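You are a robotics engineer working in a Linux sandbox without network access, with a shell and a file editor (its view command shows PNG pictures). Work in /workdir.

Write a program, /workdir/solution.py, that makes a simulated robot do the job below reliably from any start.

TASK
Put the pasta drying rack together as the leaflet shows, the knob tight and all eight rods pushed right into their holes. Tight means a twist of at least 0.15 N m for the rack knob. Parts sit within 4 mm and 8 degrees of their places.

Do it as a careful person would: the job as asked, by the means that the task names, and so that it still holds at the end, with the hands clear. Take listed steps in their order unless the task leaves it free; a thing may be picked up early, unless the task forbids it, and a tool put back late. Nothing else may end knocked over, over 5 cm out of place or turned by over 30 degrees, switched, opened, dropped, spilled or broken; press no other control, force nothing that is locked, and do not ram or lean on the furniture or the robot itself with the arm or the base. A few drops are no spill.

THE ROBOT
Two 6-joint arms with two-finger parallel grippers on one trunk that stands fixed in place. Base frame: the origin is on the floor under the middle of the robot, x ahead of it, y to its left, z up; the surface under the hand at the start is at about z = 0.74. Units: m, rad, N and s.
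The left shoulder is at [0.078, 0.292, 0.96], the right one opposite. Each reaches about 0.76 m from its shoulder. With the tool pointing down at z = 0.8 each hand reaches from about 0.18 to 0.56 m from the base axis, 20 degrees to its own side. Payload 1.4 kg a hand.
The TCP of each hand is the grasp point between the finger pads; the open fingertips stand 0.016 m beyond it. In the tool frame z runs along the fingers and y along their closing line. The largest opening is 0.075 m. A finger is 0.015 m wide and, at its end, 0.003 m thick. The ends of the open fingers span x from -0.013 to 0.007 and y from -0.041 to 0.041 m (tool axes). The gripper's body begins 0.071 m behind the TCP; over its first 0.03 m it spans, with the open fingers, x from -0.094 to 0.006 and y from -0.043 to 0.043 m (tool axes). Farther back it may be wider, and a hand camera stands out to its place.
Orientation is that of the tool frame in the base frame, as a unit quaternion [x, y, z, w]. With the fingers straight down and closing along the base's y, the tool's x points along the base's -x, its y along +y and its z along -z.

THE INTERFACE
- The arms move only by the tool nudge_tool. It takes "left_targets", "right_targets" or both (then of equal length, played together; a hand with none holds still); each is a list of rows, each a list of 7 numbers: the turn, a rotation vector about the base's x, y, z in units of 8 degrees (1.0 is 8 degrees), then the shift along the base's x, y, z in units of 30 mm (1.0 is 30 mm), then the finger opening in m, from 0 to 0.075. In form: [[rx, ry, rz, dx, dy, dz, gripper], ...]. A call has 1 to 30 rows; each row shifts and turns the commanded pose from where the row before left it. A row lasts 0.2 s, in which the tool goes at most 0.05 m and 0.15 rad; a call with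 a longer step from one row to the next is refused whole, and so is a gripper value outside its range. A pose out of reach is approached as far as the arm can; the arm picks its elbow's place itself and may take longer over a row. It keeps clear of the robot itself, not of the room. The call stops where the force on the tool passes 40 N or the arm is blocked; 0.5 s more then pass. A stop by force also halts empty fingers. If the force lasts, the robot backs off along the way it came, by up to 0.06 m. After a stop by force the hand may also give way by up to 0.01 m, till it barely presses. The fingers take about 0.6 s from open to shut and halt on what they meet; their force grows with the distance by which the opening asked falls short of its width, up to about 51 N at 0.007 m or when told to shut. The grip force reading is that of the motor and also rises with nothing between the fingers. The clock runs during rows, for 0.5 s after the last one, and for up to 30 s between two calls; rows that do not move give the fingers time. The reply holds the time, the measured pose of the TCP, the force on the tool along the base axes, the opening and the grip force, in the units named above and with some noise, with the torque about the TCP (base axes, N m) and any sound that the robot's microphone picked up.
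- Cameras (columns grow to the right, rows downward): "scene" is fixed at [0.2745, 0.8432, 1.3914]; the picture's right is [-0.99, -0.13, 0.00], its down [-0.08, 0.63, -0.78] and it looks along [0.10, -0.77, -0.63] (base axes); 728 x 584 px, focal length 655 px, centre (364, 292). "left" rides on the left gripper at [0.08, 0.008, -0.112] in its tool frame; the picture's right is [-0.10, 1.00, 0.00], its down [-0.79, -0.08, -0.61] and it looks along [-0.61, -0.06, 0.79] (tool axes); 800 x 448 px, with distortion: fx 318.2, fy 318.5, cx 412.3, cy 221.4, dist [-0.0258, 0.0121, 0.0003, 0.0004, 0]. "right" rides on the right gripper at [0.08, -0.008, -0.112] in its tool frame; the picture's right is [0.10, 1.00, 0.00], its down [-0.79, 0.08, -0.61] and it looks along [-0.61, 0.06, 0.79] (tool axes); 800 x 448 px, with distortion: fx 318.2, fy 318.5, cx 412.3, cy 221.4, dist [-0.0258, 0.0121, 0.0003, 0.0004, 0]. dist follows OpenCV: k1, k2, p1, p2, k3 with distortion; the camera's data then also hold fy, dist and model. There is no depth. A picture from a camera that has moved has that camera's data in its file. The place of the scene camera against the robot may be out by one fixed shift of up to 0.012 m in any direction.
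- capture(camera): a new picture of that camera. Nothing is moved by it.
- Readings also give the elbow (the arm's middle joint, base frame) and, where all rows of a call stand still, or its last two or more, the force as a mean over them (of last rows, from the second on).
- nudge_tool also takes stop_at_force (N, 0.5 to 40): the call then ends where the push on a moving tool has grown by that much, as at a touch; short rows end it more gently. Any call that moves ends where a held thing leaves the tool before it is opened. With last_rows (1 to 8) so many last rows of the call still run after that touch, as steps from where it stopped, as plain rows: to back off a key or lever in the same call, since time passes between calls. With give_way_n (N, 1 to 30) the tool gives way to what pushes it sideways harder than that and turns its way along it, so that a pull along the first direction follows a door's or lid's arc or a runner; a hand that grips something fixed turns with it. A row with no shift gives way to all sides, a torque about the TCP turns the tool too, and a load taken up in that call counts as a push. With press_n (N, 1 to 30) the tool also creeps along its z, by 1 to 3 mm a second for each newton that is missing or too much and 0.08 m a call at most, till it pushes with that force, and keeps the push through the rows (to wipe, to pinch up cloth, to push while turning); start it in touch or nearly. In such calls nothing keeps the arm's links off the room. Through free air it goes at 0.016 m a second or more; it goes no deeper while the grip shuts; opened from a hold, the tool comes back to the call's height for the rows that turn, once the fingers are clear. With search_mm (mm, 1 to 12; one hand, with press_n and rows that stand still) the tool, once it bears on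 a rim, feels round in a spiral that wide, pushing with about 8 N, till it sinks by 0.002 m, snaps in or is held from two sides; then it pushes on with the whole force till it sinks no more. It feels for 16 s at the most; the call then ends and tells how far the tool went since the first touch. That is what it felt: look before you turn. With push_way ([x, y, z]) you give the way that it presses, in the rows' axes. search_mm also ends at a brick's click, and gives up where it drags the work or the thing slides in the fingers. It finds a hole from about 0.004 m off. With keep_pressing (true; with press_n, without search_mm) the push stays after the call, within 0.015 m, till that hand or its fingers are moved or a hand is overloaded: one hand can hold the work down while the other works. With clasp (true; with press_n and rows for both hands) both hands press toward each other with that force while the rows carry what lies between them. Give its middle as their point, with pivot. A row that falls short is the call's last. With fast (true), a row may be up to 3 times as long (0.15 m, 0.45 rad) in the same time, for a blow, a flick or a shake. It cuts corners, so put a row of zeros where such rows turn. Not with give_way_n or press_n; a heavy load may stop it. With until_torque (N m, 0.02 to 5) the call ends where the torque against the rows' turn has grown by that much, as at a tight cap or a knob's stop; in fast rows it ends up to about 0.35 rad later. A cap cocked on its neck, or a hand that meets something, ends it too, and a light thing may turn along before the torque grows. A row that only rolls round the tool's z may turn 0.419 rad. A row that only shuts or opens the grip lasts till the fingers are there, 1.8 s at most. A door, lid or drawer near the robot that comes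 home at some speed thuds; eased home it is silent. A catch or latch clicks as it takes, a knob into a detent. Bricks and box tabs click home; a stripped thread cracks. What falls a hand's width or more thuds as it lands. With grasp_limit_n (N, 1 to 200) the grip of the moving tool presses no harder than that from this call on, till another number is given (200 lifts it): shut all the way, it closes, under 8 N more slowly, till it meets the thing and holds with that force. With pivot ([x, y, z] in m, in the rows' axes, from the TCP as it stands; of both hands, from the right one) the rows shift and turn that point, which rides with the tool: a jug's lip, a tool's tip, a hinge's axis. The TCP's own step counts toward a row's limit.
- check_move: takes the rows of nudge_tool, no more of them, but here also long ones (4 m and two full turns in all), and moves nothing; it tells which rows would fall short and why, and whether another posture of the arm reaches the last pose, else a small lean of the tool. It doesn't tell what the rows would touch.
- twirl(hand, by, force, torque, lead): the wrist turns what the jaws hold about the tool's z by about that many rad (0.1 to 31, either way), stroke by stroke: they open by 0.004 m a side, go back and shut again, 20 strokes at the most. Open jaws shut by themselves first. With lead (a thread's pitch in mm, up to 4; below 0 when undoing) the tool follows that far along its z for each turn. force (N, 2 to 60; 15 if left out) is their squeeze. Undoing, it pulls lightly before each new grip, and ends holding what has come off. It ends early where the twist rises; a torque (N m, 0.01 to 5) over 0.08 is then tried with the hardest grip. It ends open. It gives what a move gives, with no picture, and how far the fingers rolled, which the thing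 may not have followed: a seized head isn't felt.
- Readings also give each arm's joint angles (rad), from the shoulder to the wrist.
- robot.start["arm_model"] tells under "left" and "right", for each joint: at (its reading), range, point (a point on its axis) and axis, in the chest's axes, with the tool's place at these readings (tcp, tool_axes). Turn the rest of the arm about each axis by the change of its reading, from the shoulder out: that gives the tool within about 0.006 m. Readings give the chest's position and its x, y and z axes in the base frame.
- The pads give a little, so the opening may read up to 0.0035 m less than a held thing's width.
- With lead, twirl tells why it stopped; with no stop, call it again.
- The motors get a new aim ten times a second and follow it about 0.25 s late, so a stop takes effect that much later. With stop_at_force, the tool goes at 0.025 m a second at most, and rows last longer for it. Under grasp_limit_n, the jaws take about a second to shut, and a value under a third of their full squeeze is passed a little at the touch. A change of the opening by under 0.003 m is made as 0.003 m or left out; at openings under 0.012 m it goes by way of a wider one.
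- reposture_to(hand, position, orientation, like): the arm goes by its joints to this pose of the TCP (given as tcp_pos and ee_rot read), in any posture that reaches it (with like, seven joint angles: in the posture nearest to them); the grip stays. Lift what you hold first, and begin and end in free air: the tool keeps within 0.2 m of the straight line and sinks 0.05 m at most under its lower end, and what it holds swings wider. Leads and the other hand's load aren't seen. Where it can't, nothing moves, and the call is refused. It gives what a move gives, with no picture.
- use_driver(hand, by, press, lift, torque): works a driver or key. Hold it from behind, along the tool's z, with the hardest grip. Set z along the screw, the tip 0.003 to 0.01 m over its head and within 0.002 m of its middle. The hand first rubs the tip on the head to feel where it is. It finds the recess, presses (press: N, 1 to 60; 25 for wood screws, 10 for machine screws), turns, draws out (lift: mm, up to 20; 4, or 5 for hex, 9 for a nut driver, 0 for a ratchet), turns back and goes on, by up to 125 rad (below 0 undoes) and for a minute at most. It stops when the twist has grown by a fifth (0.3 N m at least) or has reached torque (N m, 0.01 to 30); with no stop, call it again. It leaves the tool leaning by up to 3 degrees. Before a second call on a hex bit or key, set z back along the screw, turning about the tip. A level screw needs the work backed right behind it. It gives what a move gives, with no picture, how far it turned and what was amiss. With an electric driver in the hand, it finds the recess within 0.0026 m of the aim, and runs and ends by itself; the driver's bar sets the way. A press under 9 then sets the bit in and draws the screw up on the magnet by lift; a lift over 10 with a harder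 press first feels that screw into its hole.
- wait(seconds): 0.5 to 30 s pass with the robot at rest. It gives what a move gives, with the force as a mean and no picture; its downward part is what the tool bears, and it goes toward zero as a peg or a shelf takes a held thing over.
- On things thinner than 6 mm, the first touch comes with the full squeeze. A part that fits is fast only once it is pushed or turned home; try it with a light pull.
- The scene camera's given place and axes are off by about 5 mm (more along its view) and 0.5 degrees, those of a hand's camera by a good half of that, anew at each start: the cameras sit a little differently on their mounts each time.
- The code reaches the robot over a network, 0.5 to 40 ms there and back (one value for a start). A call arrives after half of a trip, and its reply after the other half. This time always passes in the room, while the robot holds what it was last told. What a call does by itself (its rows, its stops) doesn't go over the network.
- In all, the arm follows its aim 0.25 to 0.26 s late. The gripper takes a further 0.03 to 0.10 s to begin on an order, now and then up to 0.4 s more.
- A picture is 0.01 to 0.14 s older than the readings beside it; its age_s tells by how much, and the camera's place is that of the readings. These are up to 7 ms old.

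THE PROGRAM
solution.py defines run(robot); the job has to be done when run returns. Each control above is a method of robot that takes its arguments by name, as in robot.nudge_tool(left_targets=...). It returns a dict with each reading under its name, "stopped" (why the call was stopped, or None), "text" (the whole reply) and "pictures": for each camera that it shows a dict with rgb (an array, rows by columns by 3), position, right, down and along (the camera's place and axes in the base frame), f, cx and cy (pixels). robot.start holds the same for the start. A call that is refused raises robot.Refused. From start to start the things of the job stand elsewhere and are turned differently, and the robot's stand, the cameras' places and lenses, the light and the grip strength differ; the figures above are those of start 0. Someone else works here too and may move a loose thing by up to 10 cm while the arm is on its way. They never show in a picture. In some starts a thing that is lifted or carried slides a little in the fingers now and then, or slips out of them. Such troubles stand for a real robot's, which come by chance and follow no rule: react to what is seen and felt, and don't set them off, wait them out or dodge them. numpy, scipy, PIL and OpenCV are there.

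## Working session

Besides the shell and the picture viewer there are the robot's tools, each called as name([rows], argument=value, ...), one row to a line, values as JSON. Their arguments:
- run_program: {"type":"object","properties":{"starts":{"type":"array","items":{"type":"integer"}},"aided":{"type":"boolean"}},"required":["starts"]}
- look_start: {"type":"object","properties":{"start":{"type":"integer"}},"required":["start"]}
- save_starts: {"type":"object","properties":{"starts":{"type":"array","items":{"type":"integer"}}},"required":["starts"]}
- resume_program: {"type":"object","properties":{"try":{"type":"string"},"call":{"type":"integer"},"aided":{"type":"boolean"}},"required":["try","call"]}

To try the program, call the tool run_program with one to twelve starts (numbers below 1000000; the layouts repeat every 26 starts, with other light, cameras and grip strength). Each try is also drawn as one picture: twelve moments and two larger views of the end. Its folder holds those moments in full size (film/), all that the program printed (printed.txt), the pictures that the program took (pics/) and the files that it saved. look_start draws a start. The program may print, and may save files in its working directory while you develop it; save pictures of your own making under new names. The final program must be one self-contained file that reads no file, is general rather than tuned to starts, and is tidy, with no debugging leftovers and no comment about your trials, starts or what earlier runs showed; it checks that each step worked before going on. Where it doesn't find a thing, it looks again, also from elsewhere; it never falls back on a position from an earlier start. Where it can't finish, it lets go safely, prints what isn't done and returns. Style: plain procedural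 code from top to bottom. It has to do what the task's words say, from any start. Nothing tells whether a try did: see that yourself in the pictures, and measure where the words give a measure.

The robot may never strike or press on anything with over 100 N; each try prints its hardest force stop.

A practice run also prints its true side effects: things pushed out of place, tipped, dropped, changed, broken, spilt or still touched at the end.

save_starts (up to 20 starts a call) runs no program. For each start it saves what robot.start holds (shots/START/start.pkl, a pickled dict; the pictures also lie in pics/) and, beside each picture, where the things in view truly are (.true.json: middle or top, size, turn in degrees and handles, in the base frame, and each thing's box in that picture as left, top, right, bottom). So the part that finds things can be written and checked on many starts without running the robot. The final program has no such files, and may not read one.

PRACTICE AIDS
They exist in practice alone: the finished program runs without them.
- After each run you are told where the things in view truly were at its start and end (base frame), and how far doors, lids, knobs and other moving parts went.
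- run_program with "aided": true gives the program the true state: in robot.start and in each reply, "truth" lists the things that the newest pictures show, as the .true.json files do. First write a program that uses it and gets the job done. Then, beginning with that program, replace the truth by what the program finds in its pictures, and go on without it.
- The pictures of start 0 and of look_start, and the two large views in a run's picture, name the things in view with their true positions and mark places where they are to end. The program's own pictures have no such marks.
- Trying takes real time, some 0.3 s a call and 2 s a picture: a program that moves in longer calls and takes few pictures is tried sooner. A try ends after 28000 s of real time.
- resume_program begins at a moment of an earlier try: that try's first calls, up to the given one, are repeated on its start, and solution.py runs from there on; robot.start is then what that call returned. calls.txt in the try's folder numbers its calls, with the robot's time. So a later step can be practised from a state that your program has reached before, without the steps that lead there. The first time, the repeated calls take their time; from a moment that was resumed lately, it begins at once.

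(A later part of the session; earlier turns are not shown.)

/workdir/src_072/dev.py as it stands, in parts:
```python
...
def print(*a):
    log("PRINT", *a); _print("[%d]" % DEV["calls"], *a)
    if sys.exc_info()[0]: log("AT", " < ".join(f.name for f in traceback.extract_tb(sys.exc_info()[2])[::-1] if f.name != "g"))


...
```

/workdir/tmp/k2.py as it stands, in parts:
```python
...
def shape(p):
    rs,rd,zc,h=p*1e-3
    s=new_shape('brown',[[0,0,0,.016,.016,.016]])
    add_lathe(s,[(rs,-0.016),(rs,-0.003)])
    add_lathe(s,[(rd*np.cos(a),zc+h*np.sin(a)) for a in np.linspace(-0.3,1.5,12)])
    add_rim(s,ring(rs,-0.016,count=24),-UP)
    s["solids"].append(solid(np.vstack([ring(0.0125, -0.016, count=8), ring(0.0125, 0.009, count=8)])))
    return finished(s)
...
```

run_program(starts=[355,356,357,358,359,360,361,362,363,364,365,366], aided=false)

```text
start 355: the program ran to its end; ended at 982 s after 656 calls; force stops 0; side effects: none; picture: runs/072_start355/film.png
truly, at the start (base frame, m): lower foot bar middle [0.443, -0.143, 0.754], turned -164.0 degrees; upper foot bar middle [0.276, -0.059, 0.754], turned 91.0 degrees; rack post middle [0.461, 0.118, 0.753], turned -80.0 degrees; red hub middle [0.335, -0.281, 0.752], turned -11.0 degrees; white spacer middle [0.592, -0.363, 0.757], turned -1.0 degrees; green hub middle [0.402, -0.029, 0.752], turned -64.0 degrees; drying rod middle [0.424, 0.301, 0.759], turned -104.0 degrees; drying rod middle [0.465, 0.291, 0.759], turned -104.0 degrees; drying rod middle [0.506, 0.28, 0.759], turned -104.0 degrees; drying rod middle [0.547, 0.27, 0.759], turned -104.0 degrees; drying rod middle [0.355, -0.426, 0.759], turned -105.0 degrees; drying rod middle [0.396, -0.437, 0.759],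 turned -105.0 degrees; drying rod middle [0.437, -0.448, 0.759], turned -105.0 degrees; drying rod middle [0.477, -0.46, 0.759], turned -105.0 degrees; rack knob middle [0.563, -0.25, 0.756], turned 68.0 degrees; rod rest middle [0.486, 0.285, 0.75], turned -104.0 degrees
truly, at the end (base frame, m): lower foot bar middle [0.414, -0.015, 0.754], turned -43.0 degrees; upper foot bar middle [0.414, -0.015, 0.754], turned -133.0 degrees; rack post middle [0.414, -0.015, 0.876], turned -44.0 degrees; red hub middle [0.414, -0.015, 0.93], turned 46.0 degrees; white spacer middle [0.414, -0.015, 0.959], turned 136.0 degrees; green hub middle [0.414, -0.015, 0.988], turned 1.0 degrees; drying rod middle [0.356, -0.073, 0.926], turned -135.0 degrees; drying rod middle [0.471, -0.072, 0.926], turned -45.0 degrees; drying rod middle [0.495, -0.013, 0.984], turned 2.0 degrees; drying rod middle [0.412, 0.066, 0.984], turned 91.0 degrees; drying rod middle [0.471, 0.042, 0.926], turned -135.0 degrees; drying rod middle [0.357, 0.043, 0.926], turned -45.0 degrees; drying rod middle [0.333, -0.016, 0.984], turned 1.0 degrees; drying rod middle [0.415, -0.096, 0.984], turned 91.0 degrees; rack knob middle [0.414, -0.015, 1.016], turned 145.0 degrees; rod rest middle [0.413, -0.442, 0.75], turned -105.0 degrees
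Setback: the lower foot bar is not where it was
The rack is together, its knob tight and its eight rods home.

start 356: the program ran to its end; ended at 977 s after 678 calls; force stops 0; side effects: none; picture: runs/072_start356/film.png
truly, at the start (base frame, m): lower foot bar middle [0.458, -0.119, 0.754], turned -97.0 degrees; upper foot bar middle [0.324, -0.029, 0.754], turned 78.0 degrees; rack post middle [0.475, 0.14, 0.753], turned -84.0 degrees; red hub middle [0.365, -0.268, 0.752], turned -111.0 degrees; white spacer middle [0.594, 0.046, 0.757], turned 154.0 degrees; green hub middle [0.57, -0.115, 0.752], turned -177.0 degrees; drying rod middle [0.339, 0.276, 0.759], turned -97.0 degrees; drying rod middle [0.381, 0.271, 0.759], turned -97.0 degrees; drying rod middle [0.424, 0.266, 0.759], turned -97.0 degrees; drying rod middle [0.465, 0.261, 0.759], turned -97.0 degrees; drying rod middle [0.336, -0.402, 0.759], turned -127.0 degrees; drying rod middle [0.37, -0.427, 0.759], turned -127.0 degrees; drying rod middle [0.404, -0.452, 0.759], turned -127.0 degrees; drying rod middle [0.438, -0.477, 0.759], turned -127.0 degrees; rack knob middle [0.639, -0.073, 0.756], turned 83.0 degrees; rod rest middle [0.402, 0.269, 0.75], turned -97.0 degrees
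truly, at the end (base frame, m): lower foot bar middle [0.403, 0.011, 0.754], turned -44.0 degrees; upper foot bar middle [0.403, 0.011, 0.754], turned -134.0 degrees; rack post middle [0.403, 0.011, 0.876], turned -45.0 degrees; red hub middle [0.403, 0.011, 0.93], turned -45.0 degrees; white spacer middle [0.403, 0.011, 0.959], turned -135.0 degrees; green hub middle [0.403, 0.011, 0.988], turned -90.0 degrees; drying rod middle [0.403, 0.092, 0.984], turned -90.0 degrees; drying rod middle [0.46, -0.046, 0.926], turned -45.0 degrees; drying rod middle [0.344, -0.045, 0.926], turned -136.0 degrees; drying rod middle [0.484, 0.01, 0.984], turned 179.0 degrees; drying rod middle [0.461, 0.068, 0.926], turned 45.0 degrees; drying rod middle [0.345, 0.068, 0.926], turned 135.0 degrees; drying rod middle [0.322, 0.012, 0.984], turned 179.0 degrees; drying rod middle [0.403, -0.07, 0.984], turned -90.0 degrees; rack knob middle [0.403, 0.011, 1.016], turned 159.0 degrees; rod rest middle [0.386, -0.439, 0.75], turned -127.0 degrees
The rack is together, its knob tight and its eight rods home.

start 357: the program ran to its end; ended at 1052 s after 702 calls; force stops 0; side effects: none; picture: runs/072_start357/film.png
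truly, at the start (base frame, m): lower foot bar middle [0.549, -0.093, 0.754], turned 81.0 degrees; upper foot bar middle [0.451, -0.161, 0.754], turned 88.0 degrees; rack post middle [0.581, 0.138, 0.753], turned -86.0 degrees; red hub middle [0.618, -0.286, 0.752], turned 136.0 degrees; white spacer middle [0.786, -0.263, 0.757], turned 11.0 degrees; green hub middle [0.738, -0.4, 0.752], turned 8.0 degrees; drying rod middle [0.418, 0.249, 0.759], turned -73.0 degrees; drying rod middle [0.458, 0.261, 0.759], turned -73.0 degrees; drying rod middle [0.499, 0.273, 0.759], turned -73.0 degrees; drying rod middle [0.54, 0.286, 0.759], turned -73.0 degrees; drying rod middle [0.439, -0.48, 0.759], turned -75.0 degrees; drying rod middle [0.48, -0.469, 0.759], turned -75.0 degrees; drying rod middle [0.521, -0.458, 0.759], turned -75.0 degrees; drying rod middle [0.561, -0.447, 0.759], turned -75.0 degrees; rack knob middle [0.656, -0.127, 0.756], turned 34.0 degrees; rod rest middle [0.5, -0.463, 0.75], turned -75.0 degrees
truly, at the end (base frame, m): lower foot bar middle [0.425, 0.015, 0.754], turned 136.0 degrees; upper foot bar middle [0.425, 0.015, 0.754], turned 47.0 degrees; rack post middle [0.425, 0.015, 0.876], turned 45.0 degrees; red hub middle [0.425, 0.015, 0.93], turned -135.0 degrees; white spacer middle [0.425, 0.015, 0.959], turned -45.0 degrees; green hub middle [0.425, 0.015, 0.988], turned 90.0 degrees; drying rod middle [0.367, -0.042, 0.926], turned 45.0 degrees; drying rod middle [0.482, -0.043, 0.926], turned 135.0 degrees; drying rod middle [0.506, 0.015, 0.984], turned 180.0 degrees; drying rod middle [0.425, 0.096, 0.984], turned -90.0 degrees; drying rod middle [0.481, 0.073, 0.926], turned -134.0 degrees; drying rod middle [0.367,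 0.072, 0.926], turned -44.0 degrees; drying rod middle [0.344, 0.015, 0.984], turned 0.0 degrees; drying rod middle [0.424, -0.066, 0.984], turned 90.0 degrees; rack knob middle [0.425, 0.015, 1.016], turned 109.0 degrees; rod rest middle [0.503, -0.462, 0.75], turned -75.0 degrees
The rack is together, its knob tight and its eight rods home.

start 358: the program ran to its end; ended at 938 s after 650 calls; force stops 0; side effects: none; picture: runs/072_start358/film.png
truly, at the start (base frame, m): lower foot bar middle [0.665, -0.015, 0.754], turned 112.0 degrees; upper foot bar middle [0.462, 0.018, 0.754], turned -27.0 degrees; rack post middle [0.478, 0.21, 0.753], turned -93.0 degrees; red hub middle [0.39, -0.151, 0.752], turned 152.0 degrees; white spacer middle [0.328, -0.239, 0.757], turned -63.0 degrees; green hub middle [0.541, -0.134, 0.752], turned 30.0 degrees; drying rod middle [0.423, 0.378, 0.759], turned -115.0 degrees; drying rod middle [0.461, 0.36, 0.759], turned -115.0 degrees; drying rod middle [0.5, 0.341, 0.759], turned -115.0 degrees; drying rod middle [0.538, 0.323, 0.759], turned -115.0 degrees; drying rod middle [0.438, -0.272, 0.759], turned -127.0 degrees; drying rod middle [0.472, -0.298, 0.759], turned -127.0 degrees; drying rod middle [0.506, -0.324, 0.759], turned -127.0 degrees; drying rod middle [0.539, -0.349, 0.759], turned -127.0 degrees; rack knob middle [0.691, -0.218, 0.756], turned 159.0 degrees; rod rest middle [0.489, -0.311, 0.75], turned -127.0 degrees
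truly, at the end (base frame, m): lower foot bar middle [0.424, 0.014, 0.754], turned -43.0 degrees; upper foot bar middle [0.424, 0.014, 0.754], turned 47.0 degrees; rack post middle [0.424, 0.014, 0.876], turned -43.0 degrees; red hub middle [0.424, 0.014, 0.93], turned -133.0 degrees; white spacer middle [0.424, 0.014, 0.959], turned 47.0 degrees; green hub middle [0.424, 0.014, 0.988], turned 92.0 degrees; drying rod middle [0.368, -0.045, 0.926], turned -133.0 degrees; drying rod middle [0.483, -0.042, 0.926], turned -44.0 degrees; drying rod middle [0.505, 0.017, 0.984], turned 2.0 degrees; drying rod middle [0.422, 0.095, 0.984], turned 92.0 degrees; drying rod middle [0.48, 0.073, 0.926], turned 47.0 degrees; drying rod middle [0.365, 0.069, 0.926], turned 137.0 degrees; drying rod middle [0.343, 0.011, 0.984], turned -178.0 degrees; drying rod middle [0.427, -0.067, 0.984], turned -88.0 degrees; rack knob middle [0.424, 0.014, 1.016], turned -103.0 degrees; rod rest middle [0.484, 0.349, 0.75], turned -115.0 degrees
The rack is together, its knob tight and its eight rods home.

start 359: the program ran to its end; ended at 926 s after 656 calls; force stops 0; side effects: none; picture: runs/072_start359/film.png
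truly, at the start (base frame, m): lower foot bar middle [0.559, 0.014, 0.754], turned -90.0 degrees; upper foot bar middle [0.407, 0.003, 0.754], turned 64.0 degrees; rack post middle [0.454, 0.198, 0.753], turned -105.0 degrees; red hub middle [0.357, -0.196, 0.752], turned -24.0 degrees; white spacer middle [0.66, 0.084, 0.757], turned -107.0 degrees; green hub middle [0.7, -0.081, 0.752], turned 46.0 degrees; drying rod middle [0.473, 0.38, 0.759], turned -75.0 degrees; drying rod middle [0.513, 0.39, 0.759], turned -75.0 degrees; drying rod middle [0.555, 0.401, 0.759], turned -75.0 degrees; drying rod middle [0.595, 0.412, 0.759], turned -75.0 degrees; drying rod middle [0.465, -0.252, 0.759], turned -122.0 degrees; drying rod middle [0.501, -0.275, 0.759], turned -122.0 degrees; drying rod middle [0.537, -0.298, 0.759], turned -122.0 degrees; drying rod middle [0.572, -0.32, 0.759], turned -122.0 degrees; rack knob middle [0.674, -0.178, 0.756], turned 117.0 degrees; rod rest middle [0.534, 0.396, 0.75], turned -75.0 degrees
truly, at the end (base frame, m): lower foot bar middle [0.421, 0.007, 0.754], turned -44.0 degrees; upper foot bar middle [0.421, 0.007, 0.754], turned -133.0 degrees; rack post middle [0.421, 0.007, 0.876], turned -45.0 degrees; red hub middle [0.421, 0.007, 0.93], turned 45.0 degrees; white spacer middle [0.421, 0.007, 0.959], turned -45.0 degrees; green hub middle [0.421, 0.007, 0.988], turned 90.0 degrees; drying rod middle [0.363, -0.05, 0.926], turned 44.0 degrees; drying rod middle [0.478, -0.05, 0.926], turned 135.0 degrees; drying rod middle [0.502, 0.007, 0.984], turned 180.0 degrees; drying rod middle [0.421, 0.088, 0.984], turned -90.0 degrees; drying rod middle [0.478, 0.065, 0.926], turned 46.0 degrees; drying rod middle [0.363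, 0.064, 0.926], turned 135.0 degrees; drying rod middle [0.34, 0.007, 0.984], turned 180.0 degrees; drying rod middle [0.422, -0.074, 0.984], turned -90.0 degrees; rack knob middle [0.421, 0.007, 1.016], turned -157.0 degrees; rod rest middle [0.533, 0.396, 0.75], turned -76.0 degrees
The rack is together, its knob tight and its eight rods home.

start 360: the program ran to its end; ended at 976 s after 642 calls; force stops 0; side effects: none; picture: runs/072_start360/film.png
truly, at the start (base frame, m): lower foot bar middle [0.382, -0.125, 0.754], turned -91.0 degrees; upper foot bar middle [0.297, -0.181, 0.754], turned -92.0 degrees; rack post middle [0.419, 0.08, 0.753], turned -81.0 degrees; red hub middle [0.473, -0.2, 0.752], turned -154.0 degrees; white spacer middle [0.576, -0.396, 0.757], turned 179.0 degrees; green hub middle [0.385, -0.323, 0.752], turned 129.0 degrees; drying rod middle [0.367, 0.28, 0.759], turned -86.0 degrees; drying rod middle [0.409, 0.282, 0.759], turned -86.0 degrees; drying rod middle [0.452, 0.285, 0.759], turned -86.0 degrees; drying rod middle [0.494, 0.287, 0.759], turned -86.0 degrees; drying rod middle [0.304, -0.507, 0.759], turned -64.0 degrees; drying rod middle [0.342, -0.489, 0.759], turned -64.0 degrees; drying rod middle [0.381, -0.47, 0.759], turned -64.0 degrees; drying rod middle [0.418, -0.452, 0.759], turned -64.0 degrees; rack knob middle [0.568, -0.326, 0.756], turned -90.0 degrees; rod rest middle [0.43, 0.284, 0.75], turned -86.0 degrees
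truly, at the end (base frame, m): lower foot bar middle [0.417, 0.022, 0.754], turned 47.0 degrees; upper foot bar middle [0.417, 0.022, 0.754], turned -43.0 degrees; rack post middle [0.417, 0.022, 0.876], turned -44.0 degrees; red hub middle [0.417, 0.022, 0.93], turned -44.0 degrees; white spacer middle [0.417, 0.022, 0.959], turned -45.0 degrees; green hub middle [0.417, 0.022, 0.988], turned -178.0 degrees; drying rod middle [0.361, -0.037, 0.926], turned 46.0 degrees; drying rod middle [0.475, -0.035, 0.926], turned 136.0 degrees; drying rod middle [0.498, 0.023, 0.984], turned -179.0 degrees; drying rod middle [0.416, 0.102, 0.984], turned -89.0 degrees; drying rod middle [0.474, 0.08, 0.926], turned -134.0 degrees; drying rod middle [0.359, 0.079, 0.926], turned -45.0 degrees; drying rod middle [0.336, 0.019, 0.984], turned 2.0 degrees; drying rod middle [0.421, -0.059, 0.984], turned 92.0 degrees; rack knob middle [0.417, 0.022, 1.016], turned 5.0 degrees; rod rest middle [0.359, -0.48, 0.75], turned -64.0 degrees
The rack is together, its knob tight and its eight rods home.

start 361: the program ran to its end; ended at 963 s after 652 calls; force stops 0; side effects: none; picture: runs/072_start361/film.png
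truly, at the start (base frame, m): lower foot bar middle [0.476, -0.009, 0.754], turned 37.0 degrees; upper foot bar middle [0.306, -0.054, 0.754], turned -95.0 degrees; rack post middle [0.48, 0.116, 0.753], turned -92.0 degrees; red hub middle [0.512, -0.173, 0.752], turned -165.0 degrees; white spacer middle [0.618, -0.109, 0.757], turned 164.0 degrees; green hub middle [0.397, -0.149, 0.752], turned -100.0 degrees; drying rod middle [0.318, 0.307, 0.759], turned -88.0 degrees; drying rod middle [0.36, 0.308, 0.759], turned -88.0 degrees; drying rod middle [0.403, 0.309, 0.759], turned -88.0 degrees; drying rod middle [0.445, 0.311, 0.759], turned -88.0 degrees; drying rod middle [0.357, -0.437, 0.759], turned -69.0 degrees; drying rod middle [0.396, -0.422, 0.759], turned -69.0 degrees; drying rod middle [0.436, -0.407, 0.759], turned -69.0 degrees; drying rod middle [0.475, -0.392, 0.759], turned -69.0 degrees; rack knob middle [0.615, -0.216, 0.756], turned 69.0 degrees; rod rest middle [0.382, 0.309, 0.75], turned -88.0 degrees
truly, at the end (base frame, m): lower foot bar middle [0.414, -0.004, 0.754], turned 137.0 degrees; upper foot bar middle [0.414, -0.004, 0.754], turned 48.0 degrees; rack post middle [0.414, -0.004, 0.876], turned -43.0 degrees; red hub middle [0.414, -0.004, 0.93], turned -43.0 degrees; white spacer middle [0.414, -0.004, 0.959], turned -43.0 degrees; green hub middle [0.414, -0.004, 0.988], turned 2.0 degrees; drying rod middle [0.413, 0.077, 0.984], turned -90.0 degrees; drying rod middle [0.495, -0.002, 0.984], turned 2.0 degrees; drying rod middle [0.358, -0.062, 0.926], turned -134.0 degrees; drying rod middle [0.473, -0.06, 0.926], turned 136.0 degrees; drying rod middle [0.471, 0.054, 0.926], turned -135.0 degrees; drying rod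 middle [0.356, 0.053, 0.926], turned -45.0 degrees; drying rod middle [0.333, -0.006, 0.984], turned 2.0 degrees; drying rod middle [0.416, -0.085, 0.984], turned 91.0 degrees; rack knob middle [0.414, -0.004, 1.016], turned 144.0 degrees; rod rest middle [0.416, -0.414, 0.75], turned -69.0 degrees
The rack is together, its knob tight and its eight rods home.

start 362: the program ran to its end; ended at 1006 s after 688 calls; force stops 0; side effects: none; picture: runs/072_start362/film.png
truly, at the start (base frame, m): lower foot bar middle [0.528, -0.076, 0.754], turned -94.0 degrees; upper foot bar middle [0.374, -0.028, 0.754], turned 77.0 degrees; rack post middle [0.541, 0.159, 0.753], turned -94.0 degrees; red hub middle [0.694, -0.395, 0.752], turned -115.0 degrees; white spacer middle [0.487, 0.076, 0.757], turned -6.0 degrees; green hub middle [0.647, -0.06, 0.752], turned 20.0 degrees; drying rod middle [0.471, 0.331, 0.759], turned -107.0 degrees; drying rod middle [0.511, 0.319, 0.759], turned -107.0 degrees; drying rod middle [0.552, 0.307, 0.759], turned -107.0 degrees; drying rod middle [0.593, 0.295, 0.759], turned -107.0 degrees; drying rod middle [0.397, -0.317, 0.759], turned -89.0 degrees; drying rod middle [0.439, -0.317, 0.759], turned -89.0 degrees; drying rod middle [0.482, -0.316, 0.759], turned -89.0 degrees; drying rod middle [0.524, -0.316, 0.759], turned -89.0 degrees; rack knob middle [0.673, -0.21, 0.756], turned -159.0 degrees; rod rest middle [0.461, -0.316, 0.75], turned -89.0 degrees
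truly, at the end (base frame, m): lower foot bar middle [0.422, 0.003, 0.754], turned -43.0 degrees; upper foot bar middle [0.422, 0.003, 0.754], turned -133.0 degrees; rack post middle [0.422, 0.003, 0.876], turned -43.0 degrees; red hub middle [0.421, 0.003, 0.93], turned -133.0 degrees; white spacer middle [0.421, 0.003, 0.959], turned 47.0 degrees; green hub middle [0.421, 0.003, 0.988], turned 92.0 degrees; drying rod middle [0.365, -0.055, 0.926], turned -134.0 degrees; drying rod middle [0.481, -0.052, 0.926], turned -42.0 degrees; drying rod middle [0.502, 0.006, 0.984], turned 2.0 degrees; drying rod middle [0.42, 0.084, 0.984], turned 91.0 degrees; drying rod middle [0.476, 0.063, 0.926], turned -133.0 degrees; drying rod middle [0.362, 0.058, 0.926], turned -43.0 degrees; drying rod middle [0.34, 0.001, 0.984], turned 1.0 degrees; drying rod middle [0.424, -0.078, 0.984], turned 92.0 degrees; rack knob middle [0.422, 0.003, 1.016], turned -60.0 degrees; rod rest middle [0.457, -0.316, 0.75], turned -90.0 degrees
Setback: a move was stopped: stopped in row 5 (right hand): the held thing left the tool; the commanded pose is now the measured one
Setback: the rack knob is not where it was
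The rack is together, its knob tight and its eight rods home.

start 363: the program ran to its end; ended at 915 s after 620 calls; force stops 0; side effects: none; picture: runs/072_start363/film.png
truly, at the start (base frame, m): lower foot bar middle [0.424, 0.06, 0.754], turned 105.0 degrees; upper foot bar middle [0.316, 0.084, 0.754], turned -84.0 degrees; rack post middle [0.436, 0.281, 0.753], turned -100.0 degrees; red hub middle [0.312, -0.103, 0.752], turned -165.0 degrees; white spacer middle [0.521, -0.074, 0.757], turned 42.0 degrees; green hub middle [0.583, 0.09, 0.752], turned -125.0 degrees; drying rod middle [0.351, 0.465, 0.759], turned -80.0 degrees; drying rod middle [0.392, 0.471, 0.759], turned -80.0 degrees; drying rod middle [0.434, 0.479, 0.759], turned -80.0 degrees; drying rod middle [0.476, 0.486, 0.759], turned -80.0 degrees; drying rod middle [0.354, -0.225, 0.759], turned -94.0 degrees; drying rod middle [0.396, -0.228, 0.759], turned -94.0 degrees; drying rod middle [0.439, -0.231, 0.759], turned -94.0 degrees; drying rod middle [0.481, -0.234, 0.759], turned -94.0 degrees; rack knob middle [0.554, -0.164, 0.756], turned -89.0 degrees; rod rest middle [0.417, -0.23, 0.75], turned -94.0 degrees
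truly, at the end (base frame, m): lower foot bar middle [0.434, 0.052, 0.754], turned -44.0 degrees; upper foot bar middle [0.434, 0.052, 0.754], turned 47.0 degrees; rack post middle [0.434, 0.052, 0.876], turned -45.0 degrees; red hub middle [0.434, 0.052, 0.93], turned -45.0 degrees; white spacer middle [0.433, 0.052, 0.959], turned 45.0 degrees; green hub middle [0.433, 0.052, 0.988], turned 0.0 degrees; drying rod middle [0.376, -0.005, 0.926], turned -136.0 degrees; drying rod middle [0.49, -0.006, 0.926], turned -46.0 degrees; drying rod middle [0.514, 0.053, 0.984], turned 0.0 degrees; drying rod middle [0.433, 0.133, 0.984], turned 90.0 degrees; drying rod middle [0.492, 0.108, 0.926], turned 44.0 degrees; drying rod middle [0.377, 0.11, 0.926], turned 134.0 degrees; drying rod middle [0.353, 0.052, 0.984], turned -180.0 degrees; drying rod middle [0.433, -0.029, 0.984], turned -90.0 degrees; rack knob middle [0.434, 0.052, 1.016], turned 26.0 degrees; rod rest middle [0.411, 0.475, 0.75], turned -81.0 degrees
The rack is together, its knob tight and its eight rods home.

start 364: the program ran to its end; ended at 959 s after 670 calls; force stops 0; side effects: none; picture: runs/072_start364/film.png
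truly, at the start (base frame, m): lower foot bar middle [0.451, 0.032, 0.754], turned -89.0 degrees; upper foot bar middle [0.254, -0.001, 0.754], turned 103.0 degrees; rack post middle [0.493, 0.236, 0.753], turned -76.0 degrees; red hub middle [0.571, 0.059, 0.752], turned -180.0 degrees; white spacer middle [0.557, -0.266, 0.757], turned 160.0 degrees; green hub middle [0.369, 0.117, 0.752], turned 152.0 degrees; drying rod middle [0.384, 0.4, 0.759], turned -77.0 degrees; drying rod middle [0.425, 0.41, 0.759], turned -77.0 degrees; drying rod middle [0.466, 0.42, 0.759], turned -77.0 degrees; drying rod middle [0.507, 0.429, 0.759], turned -77.0 degrees; drying rod middle [0.336, -0.217, 0.759], turned -86.0 degrees; drying rod middle [0.378, -0.214, 0.759], turned -86.0 degrees; drying rod middle [0.421, -0.211, 0.759], turned -86.0 degrees; drying rod middle [0.463, -0.209, 0.759], turned -86.0 degrees; rack knob middle [0.573, -0.055, 0.756], turned -94.0 degrees; rod rest middle [0.4, -0.213, 0.75], turned -86.0 degrees
truly, at the end (base frame, m): lower foot bar middle [0.388, -0.004, 0.754], turned -134.0 degrees; upper foot bar middle [0.388, -0.004, 0.754], turned 136.0 degrees; rack post middle [0.388, -0.004, 0.876], turned -45.0 degrees; red hub middle [0.388, -0.004, 0.93], turned -135.0 degrees; white spacer middle [0.388, -0.004, 0.959], turned -45.0 degrees; green hub middle [0.388, -0.004, 0.988], turned -90.0 degrees; drying rod middle [0.33, -0.061, 0.926], turned -136.0 degrees; drying rod middle [0.445, -0.062, 0.926], turned 135.0 degrees; drying rod middle [0.469, -0.004, 0.984], turned -180.0 degrees; drying rod middle [0.388, 0.077, 0.984], turned -90.0 degrees; drying rod middle [0.446, 0.053, 0.926], turned 45.0 degrees; drying rod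 middle [0.331, 0.053, 0.926], turned 135.0 degrees; drying rod middle [0.307, -0.004, 0.984], turned 180.0 degrees; drying rod middle [0.388, -0.085, 0.984], turned -90.0 degrees; rack knob middle [0.388, -0.004, 1.016], turned -41.0 degrees; rod rest middle [0.445, 0.415, 0.75], turned -77.0 degrees
The rack is together, its knob tight and its eight rods home.

start 365: the program ran to its end; ended at 908 s after 640 calls; force stops 0; side effects: none; picture: runs/072_start365/film.png
truly, at the start (base frame, m): lower foot bar middle [0.412, 0.089, 0.754], turned 94.0 degrees; upper foot bar middle [0.327, 0.03, 0.754], turned -90.0 degrees; rack post middle [0.388, 0.266, 0.753], turned -91.0 degrees; red hub middle [0.292, -0.14, 0.752], turned 172.0 degrees; white spacer middle [0.505, -0.027, 0.757], turned 60.0 degrees; green hub middle [0.548, -0.142, 0.752], turned -143.0 degrees; drying rod middle [0.299, 0.436, 0.759], turned -124.0 degrees; drying rod middle [0.334, 0.412, 0.759], turned -124.0 degrees; drying rod middle [0.369, 0.388, 0.759], turned -124.0 degrees; drying rod middle [0.404, 0.364, 0.759], turned -124.0 degrees; drying rod middle [0.29, -0.281, 0.759], turned -94.0 degrees; drying rod middle [0.332, -0.284, 0.759], turned -94.0 degrees; drying rod middle [0.375, -0.286, 0.759], turned -94.0 degrees; drying rod middle [0.417, -0.289, 0.759], turned -94.0 degrees; rack knob middle [0.641, -0.115, 0.756], turned 172.0 degrees; rod rest middle [0.351, 0.4, 0.75], turned -124.0 degrees
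truly, at the end (base frame, m): lower foot bar middle [0.398, -0.006, 0.754], turned 136.0 degrees; upper foot bar middle [0.398, -0.006, 0.754], turned 47.0 degrees; rack post middle [0.398, -0.006, 0.876], turned -44.0 degrees; red hub middle [0.398, -0.006, 0.93], turned -44.0 degrees; white spacer middle [0.398, -0.006, 0.959], turned 136.0 degrees; green hub middle [0.398, -0.006, 0.988], turned -90.0 degrees; drying rod middle [0.341, -0.063, 0.926], turned -135.0 degrees; drying rod middle [0.456, -0.063, 0.926], turned -44.0 degrees; drying rod middle [0.478, -0.006, 0.984], turned 0.0 degrees; drying rod middle [0.396, 0.074, 0.984], turned 91.0 degrees; drying rod middle [0.34, 0.05, 0.926], turned 136.0 degrees; drying rod middle [0.455, 0.052, 0.926], turned 45.0 degrees; drying rod middle [0.317, -0.007, 0.984], turned -180.0 degrees; drying rod middle [0.399, -0.087, 0.984], turned -89.0 degrees; rack knob middle [0.398, -0.006, 1.016], turned -124.0 degrees; rod rest middle [0.349, 0.402, 0.75], turned -125.0 degrees
The rack is together, its knob tight and its eight rods home.

start 366: the program ran to its end; ended at 963 s after 659 calls; force stops 0; side effects: none; picture: runs/072_start366/film.png
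truly, at the start (base frame, m): lower foot bar middle [0.445, 0.007, 0.754], turned 61.0 degrees; upper foot bar middle [0.32, -0.129, 0.754], turned -96.0 degrees; rack post middle [0.488, 0.188, 0.753], turned -96.0 degrees; red hub middle [0.597, -0.168, 0.752], turned -103.0 degrees; white spacer middle [0.4, -0.234, 0.757], turned 22.0 degrees; green hub middle [0.586, -0.06, 0.752], turned -176.0 degrees; drying rod middle [0.346, 0.4, 0.759], turned -112.0 degrees; drying rod middle [0.385, 0.384, 0.759], turned -112.0 degrees; drying rod middle [0.424, 0.368, 0.759], turned -112.0 degrees; drying rod middle [0.463, 0.352, 0.759], turned -112.0 degrees; drying rod middle [0.357, -0.386, 0.759], turned -77.0 degrees; drying rod middle [0.398, -0.376, 0.759], turned -77.0 degrees; drying rod middle [0.44, -0.367, 0.759], turned -77.0 degrees; drying rod middle [0.481, -0.357, 0.759], turned -77.0 degrees; rack knob middle [0.645, -0.238, 0.756], turned 5.0 degrees; rod rest middle [0.419, -0.371, 0.75], turned -77.0 degrees
truly, at the end (base frame, m): lower foot bar middle [0.429, 0.003, 0.754], turned 46.0 degrees; upper foot bar middle [0.429, 0.003, 0.754], turned -44.0 degrees; rack post middle [0.429, 0.003, 0.876], turned -45.0 degrees; red hub middle [0.429, 0.004, 0.93], turned 45.0 degrees; white spacer middle [0.429, 0.003, 0.959], turned 135.0 degrees; green hub middle [0.429, 0.003, 0.988], turned -90.0 degrees; drying rod middle [0.371, -0.053, 0.926], turned -136.0 degrees; drying rod middle [0.485, -0.055, 0.926], turned -46.0 degrees; drying rod middle [0.51, 0.003, 0.984], turned 0.0 degrees; drying rod middle [0.43, 0.084, 0.984], turned 90.0 degrees; drying rod middle [0.487, 0.061, 0.926], turned -136.0 degrees; drying rod middle [0.373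, 0.062, 0.926], turned -46.0 degrees; drying rod middle [0.348, 0.002, 0.984], turned 1.0 degrees; drying rod middle [0.429, -0.078, 0.984], turned 90.0 degrees; rack knob middle [0.429, 0.003, 1.016], turned 80.0 degrees; rod rest middle [0.408, 0.374, 0.75], turned -111.0 degrees
The rack is together, its knob tight and its eight rods home.
```

View /workdir/runs/072_start362/film.png

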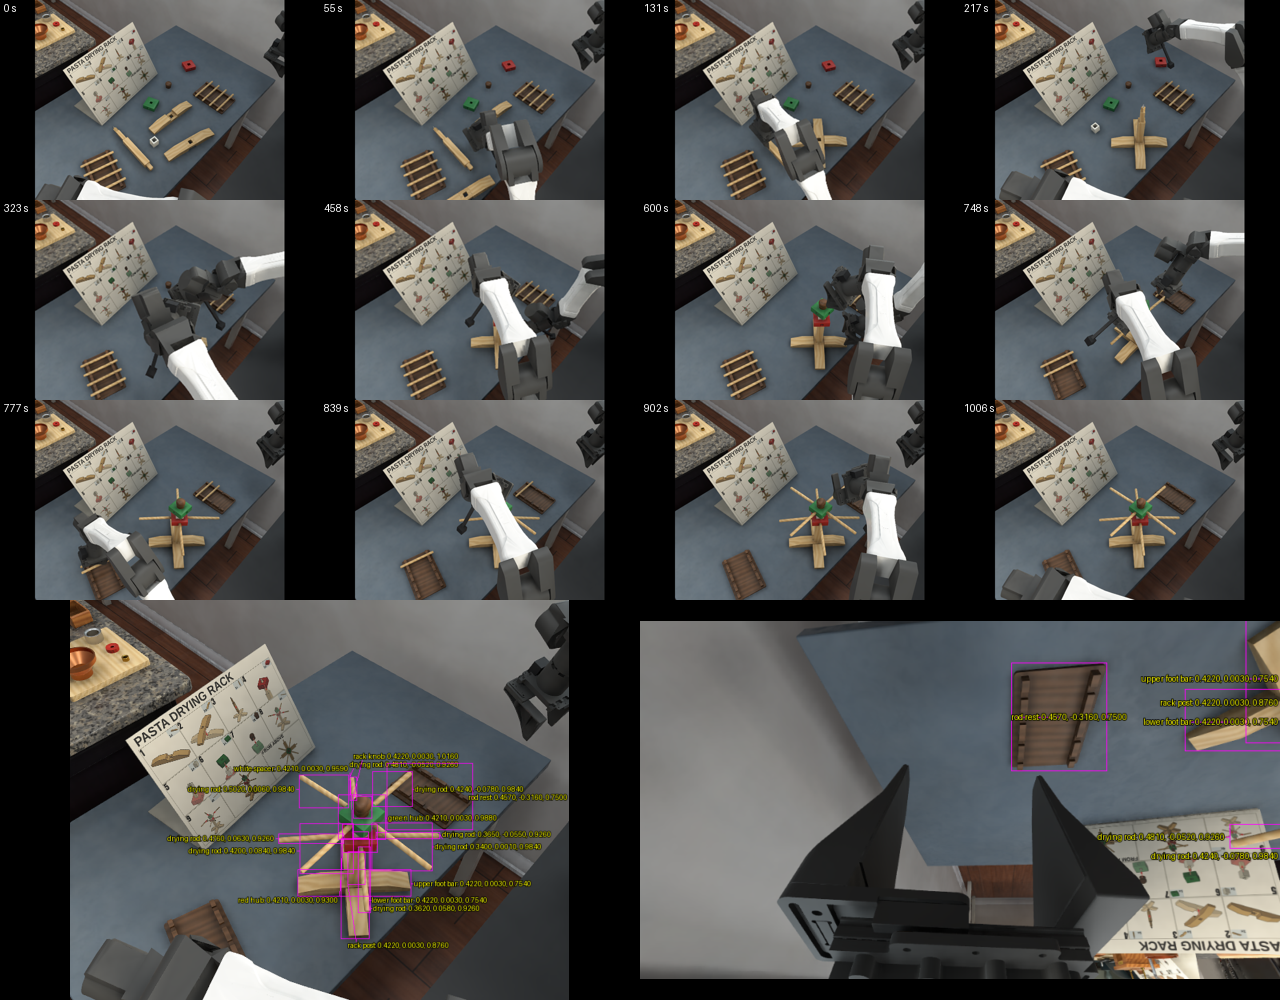

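```bash
cd /workdir; ls runs/072_start362 runs/072_start362/film; cat runs/072_start355/printed.txt; cp solution.py old/solution_072.py; grep -n "left the tool\|stopped" runs/072_start362/calls.txt | head; cat runs/072_start362/calls.txt | head -5
```

```text
runs/072_start362:
calls.txt
film
film.png
pics
printed.txt
solution.py

runs/072_start362/film:
00_0s.png
01_55s.png
02_131s.png
03_217s.png
04_323s.png
05_458s.png
06_600s.png
07_748s.png
08_777s.png
09_839s.png
10_902s.png
11_1006s.png
Setback: the lower foot bar is not where it was
The rack is together, its knob tight and its eight rods home.
1 0.1 s capture
2 11.0 s nudge_tool
3 11.0 s capture
4 15.9 s nudge_tool
5 16.0 s capture
```

```bash
cd /workdir; python3 - <<'E'
import glob,cv2,numpy as np
ims=[]
for s in range(355,367):
    f=sorted(glob.glob(f'runs/072_start{s}/film/*.png'))[-1]
    im=cv2.imread(f); h,w=im.shape[:2]
    c=im[int(h*.2):int(h*.85),int(w*.28):int(w*.9)]; c=cv2.resize(c,(400,336)); cv2.putText(c,str(s),(5,22),0,.7,(255,255,255),2); ims.append(c)
cv2.imwrite('tmp/end072.png',np.vstack([np.hstack(ims[i:i+4]) for i in (0,4,8)]))
caps=[l.split() for l in open('runs/072_start362/calls.txt') if l.strip().endswith('capture')]
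files=[f for f in sorted(glob.glob('runs/072_start362/pics/*.png'),key=lambda f:int(f.split('/')[-1].split('_')[0])) if '/000_' not in f]
print(len(caps),len(files))
sc=[(c,f) for c,f in zip(caps[-len(files):],files) if 'scene' in f]
print([(c[1],f.split('/')[-1]) for c,f in sc])
E
```

```text
229 229
[('0.1', '001_scene.png'), ('16.8', '007_scene.png'), ('23.4', '013_scene.png'), ('26.0', '014_scene.png'), ('49.4', '034_scene.png'), ('66.0', '052_scene.png'), ('80.6', '065_scene.png'), ('88.2', '074_scene.png'), ('101.7', '086_scene.png'), ('124.4', '113_scene.png'), ('146.1', '131_scene.png'), ('154.2', '140_scene.png'), ('192.4', '183_scene.png'), ('208.8', '193_scene.png'), ('216.5', '197_scene.png'), ('227.1', '205_scene.png'), ('255.1', '232_scene.png'), ('269.6', '244_scene.png'), ('291.9', '265_scene.png'), ('305.9', '274_scene.png'), ('327.0', '296_scene.png'), ('342.9', '302_scene.png'), ('351.6', '310_scene.png'), ('367.0', '327_scene.png'), ('599.5', '425_scene.png'), ('615.8', '436_scene.png'), ('629.2', '446_scene.png'), ('642.4', '457_scene.png'), ('672.7', '485_scene.png'), ('693.1', '496_scene.png'), ('705.0', '504_scene.png'), ('716.8', '513_scene.png'), ('747.9', '541_scene.png'), ('748.1', '542_scene.png'), ('765.8', '553_scene.png'), ('777.0', '561_scene.png'), ('788.7', '570_scene.png'), ('818.9', '598_scene.png'), ('839.4', '609_scene.png'), ('850.7', '617_scene.png'), ('863.3', '626_scene.png'), ('894.1', '654_scene.png'), ('902.2', '658_scene.png'), ('990.2', '722_scene.png')]
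```

View /workdir/tmp/end072.png

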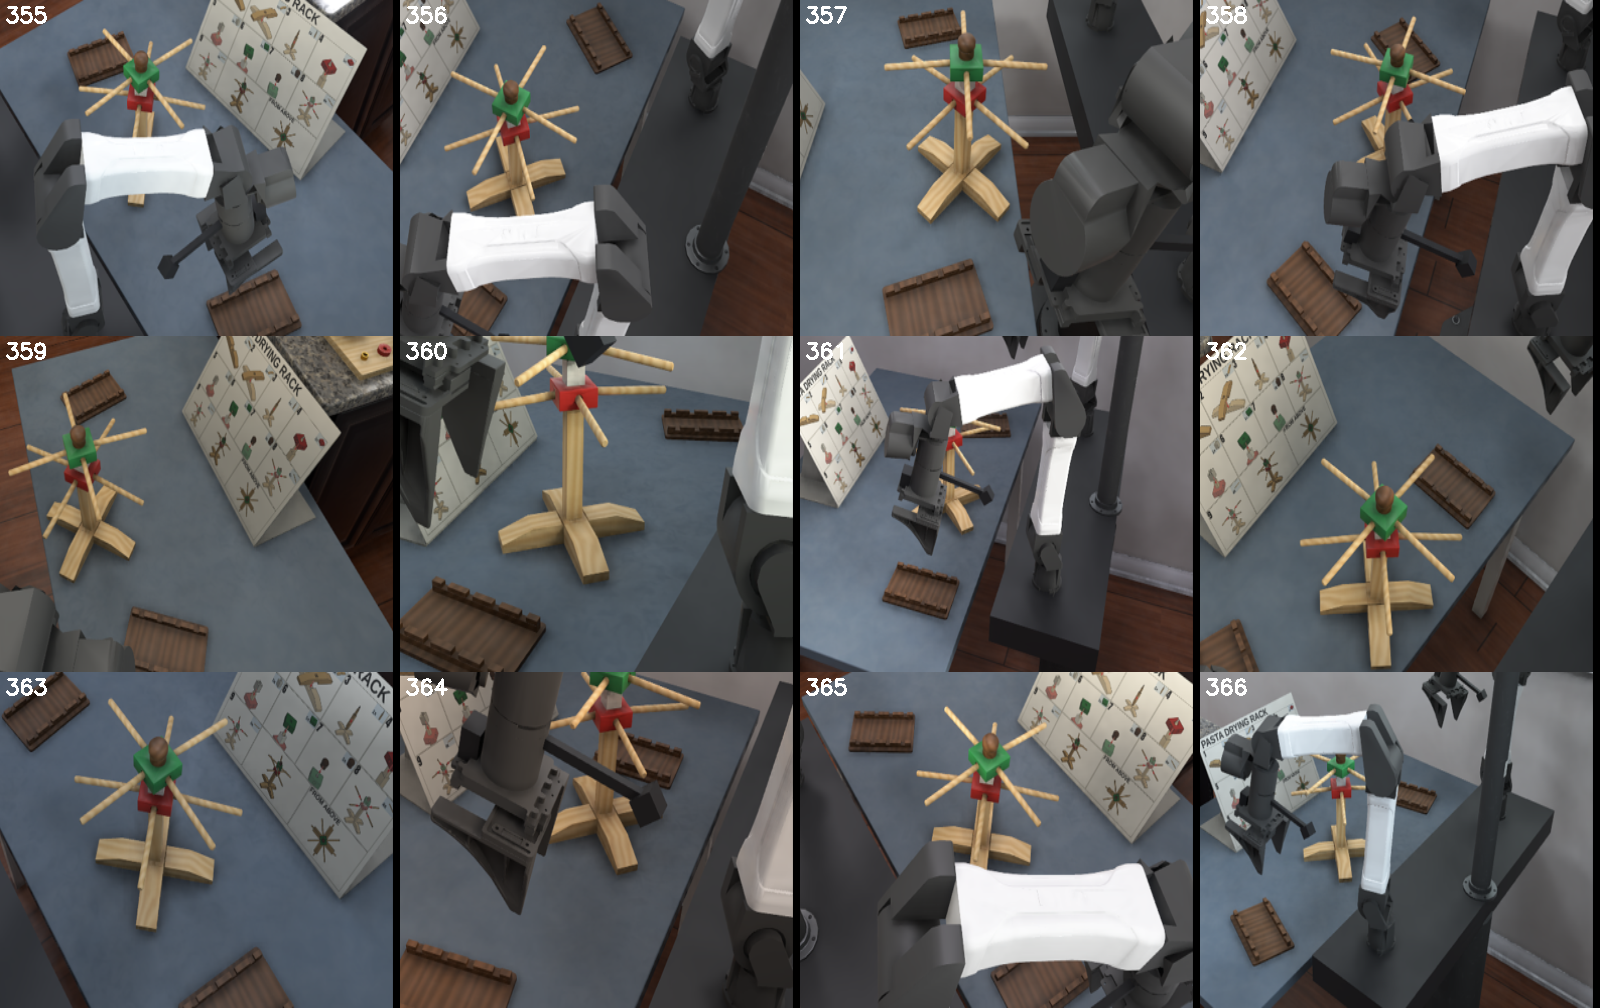

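```bash
cd /workdir; python3 - <<'E'
import glob,cv2,numpy as np
d='runs/072_start362/pics/'
fs=['183_scene','193_scene','197_scene','296_scene','302_scene','310_scene']
ims=[]
for f in fs:
    im=cv2.imread(d+f+'.png'); im=cv2.resize(im,(546,438)); cv2.putText(im,f,(5,22),0,.7,(255,255,255),2); ims.append(im)
cv2.imwrite('tmp/a.png',np.vstack([np.hstack(ims[:3]),np.hstack(ims[3:])]))
E
awk '$2>=190 && $2<=230' runs/072_start362/calls.txt | tr '\n' ';'; ls runs/072_start362/pics | grep png | awk -F_ '$1>=183 && $1<=205' | tr '\n' ' '
```

```text
155 190.2 s nudge_tool;156 191.7 s nudge_tool;157 191.7 s capture;158 192.2 s capture;159 192.4 s capture;160 197.5 s nudge_tool;161 202.7 s nudge_tool;162 202.7 s capture;163 204.2 s nudge_tool;164 205.7 s nudge_tool;165 207.2 s nudge_tool;166 208.5 s nudge_tool;167 208.5 s capture;168 208.8 s capture;169 211.6 s nudge_tool;170 211.6 s capture;171 213.6 s capture;172 216.5 s capture;173 221.1 s nudge_tool;174 221.1 s capture;175 222.6 s nudge_tool;176 224.1 s nudge_tool;177 225.5 s nudge_tool;178 226.9 s nudge_tool;179 226.9 s capture;180 227.1 s capture;183_scene.png 187_right.png 192_right.png 193_scene.png 195_left.png 196_right.png 197_scene.png 199_right.png 204_right.png 205_scene.png 
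```

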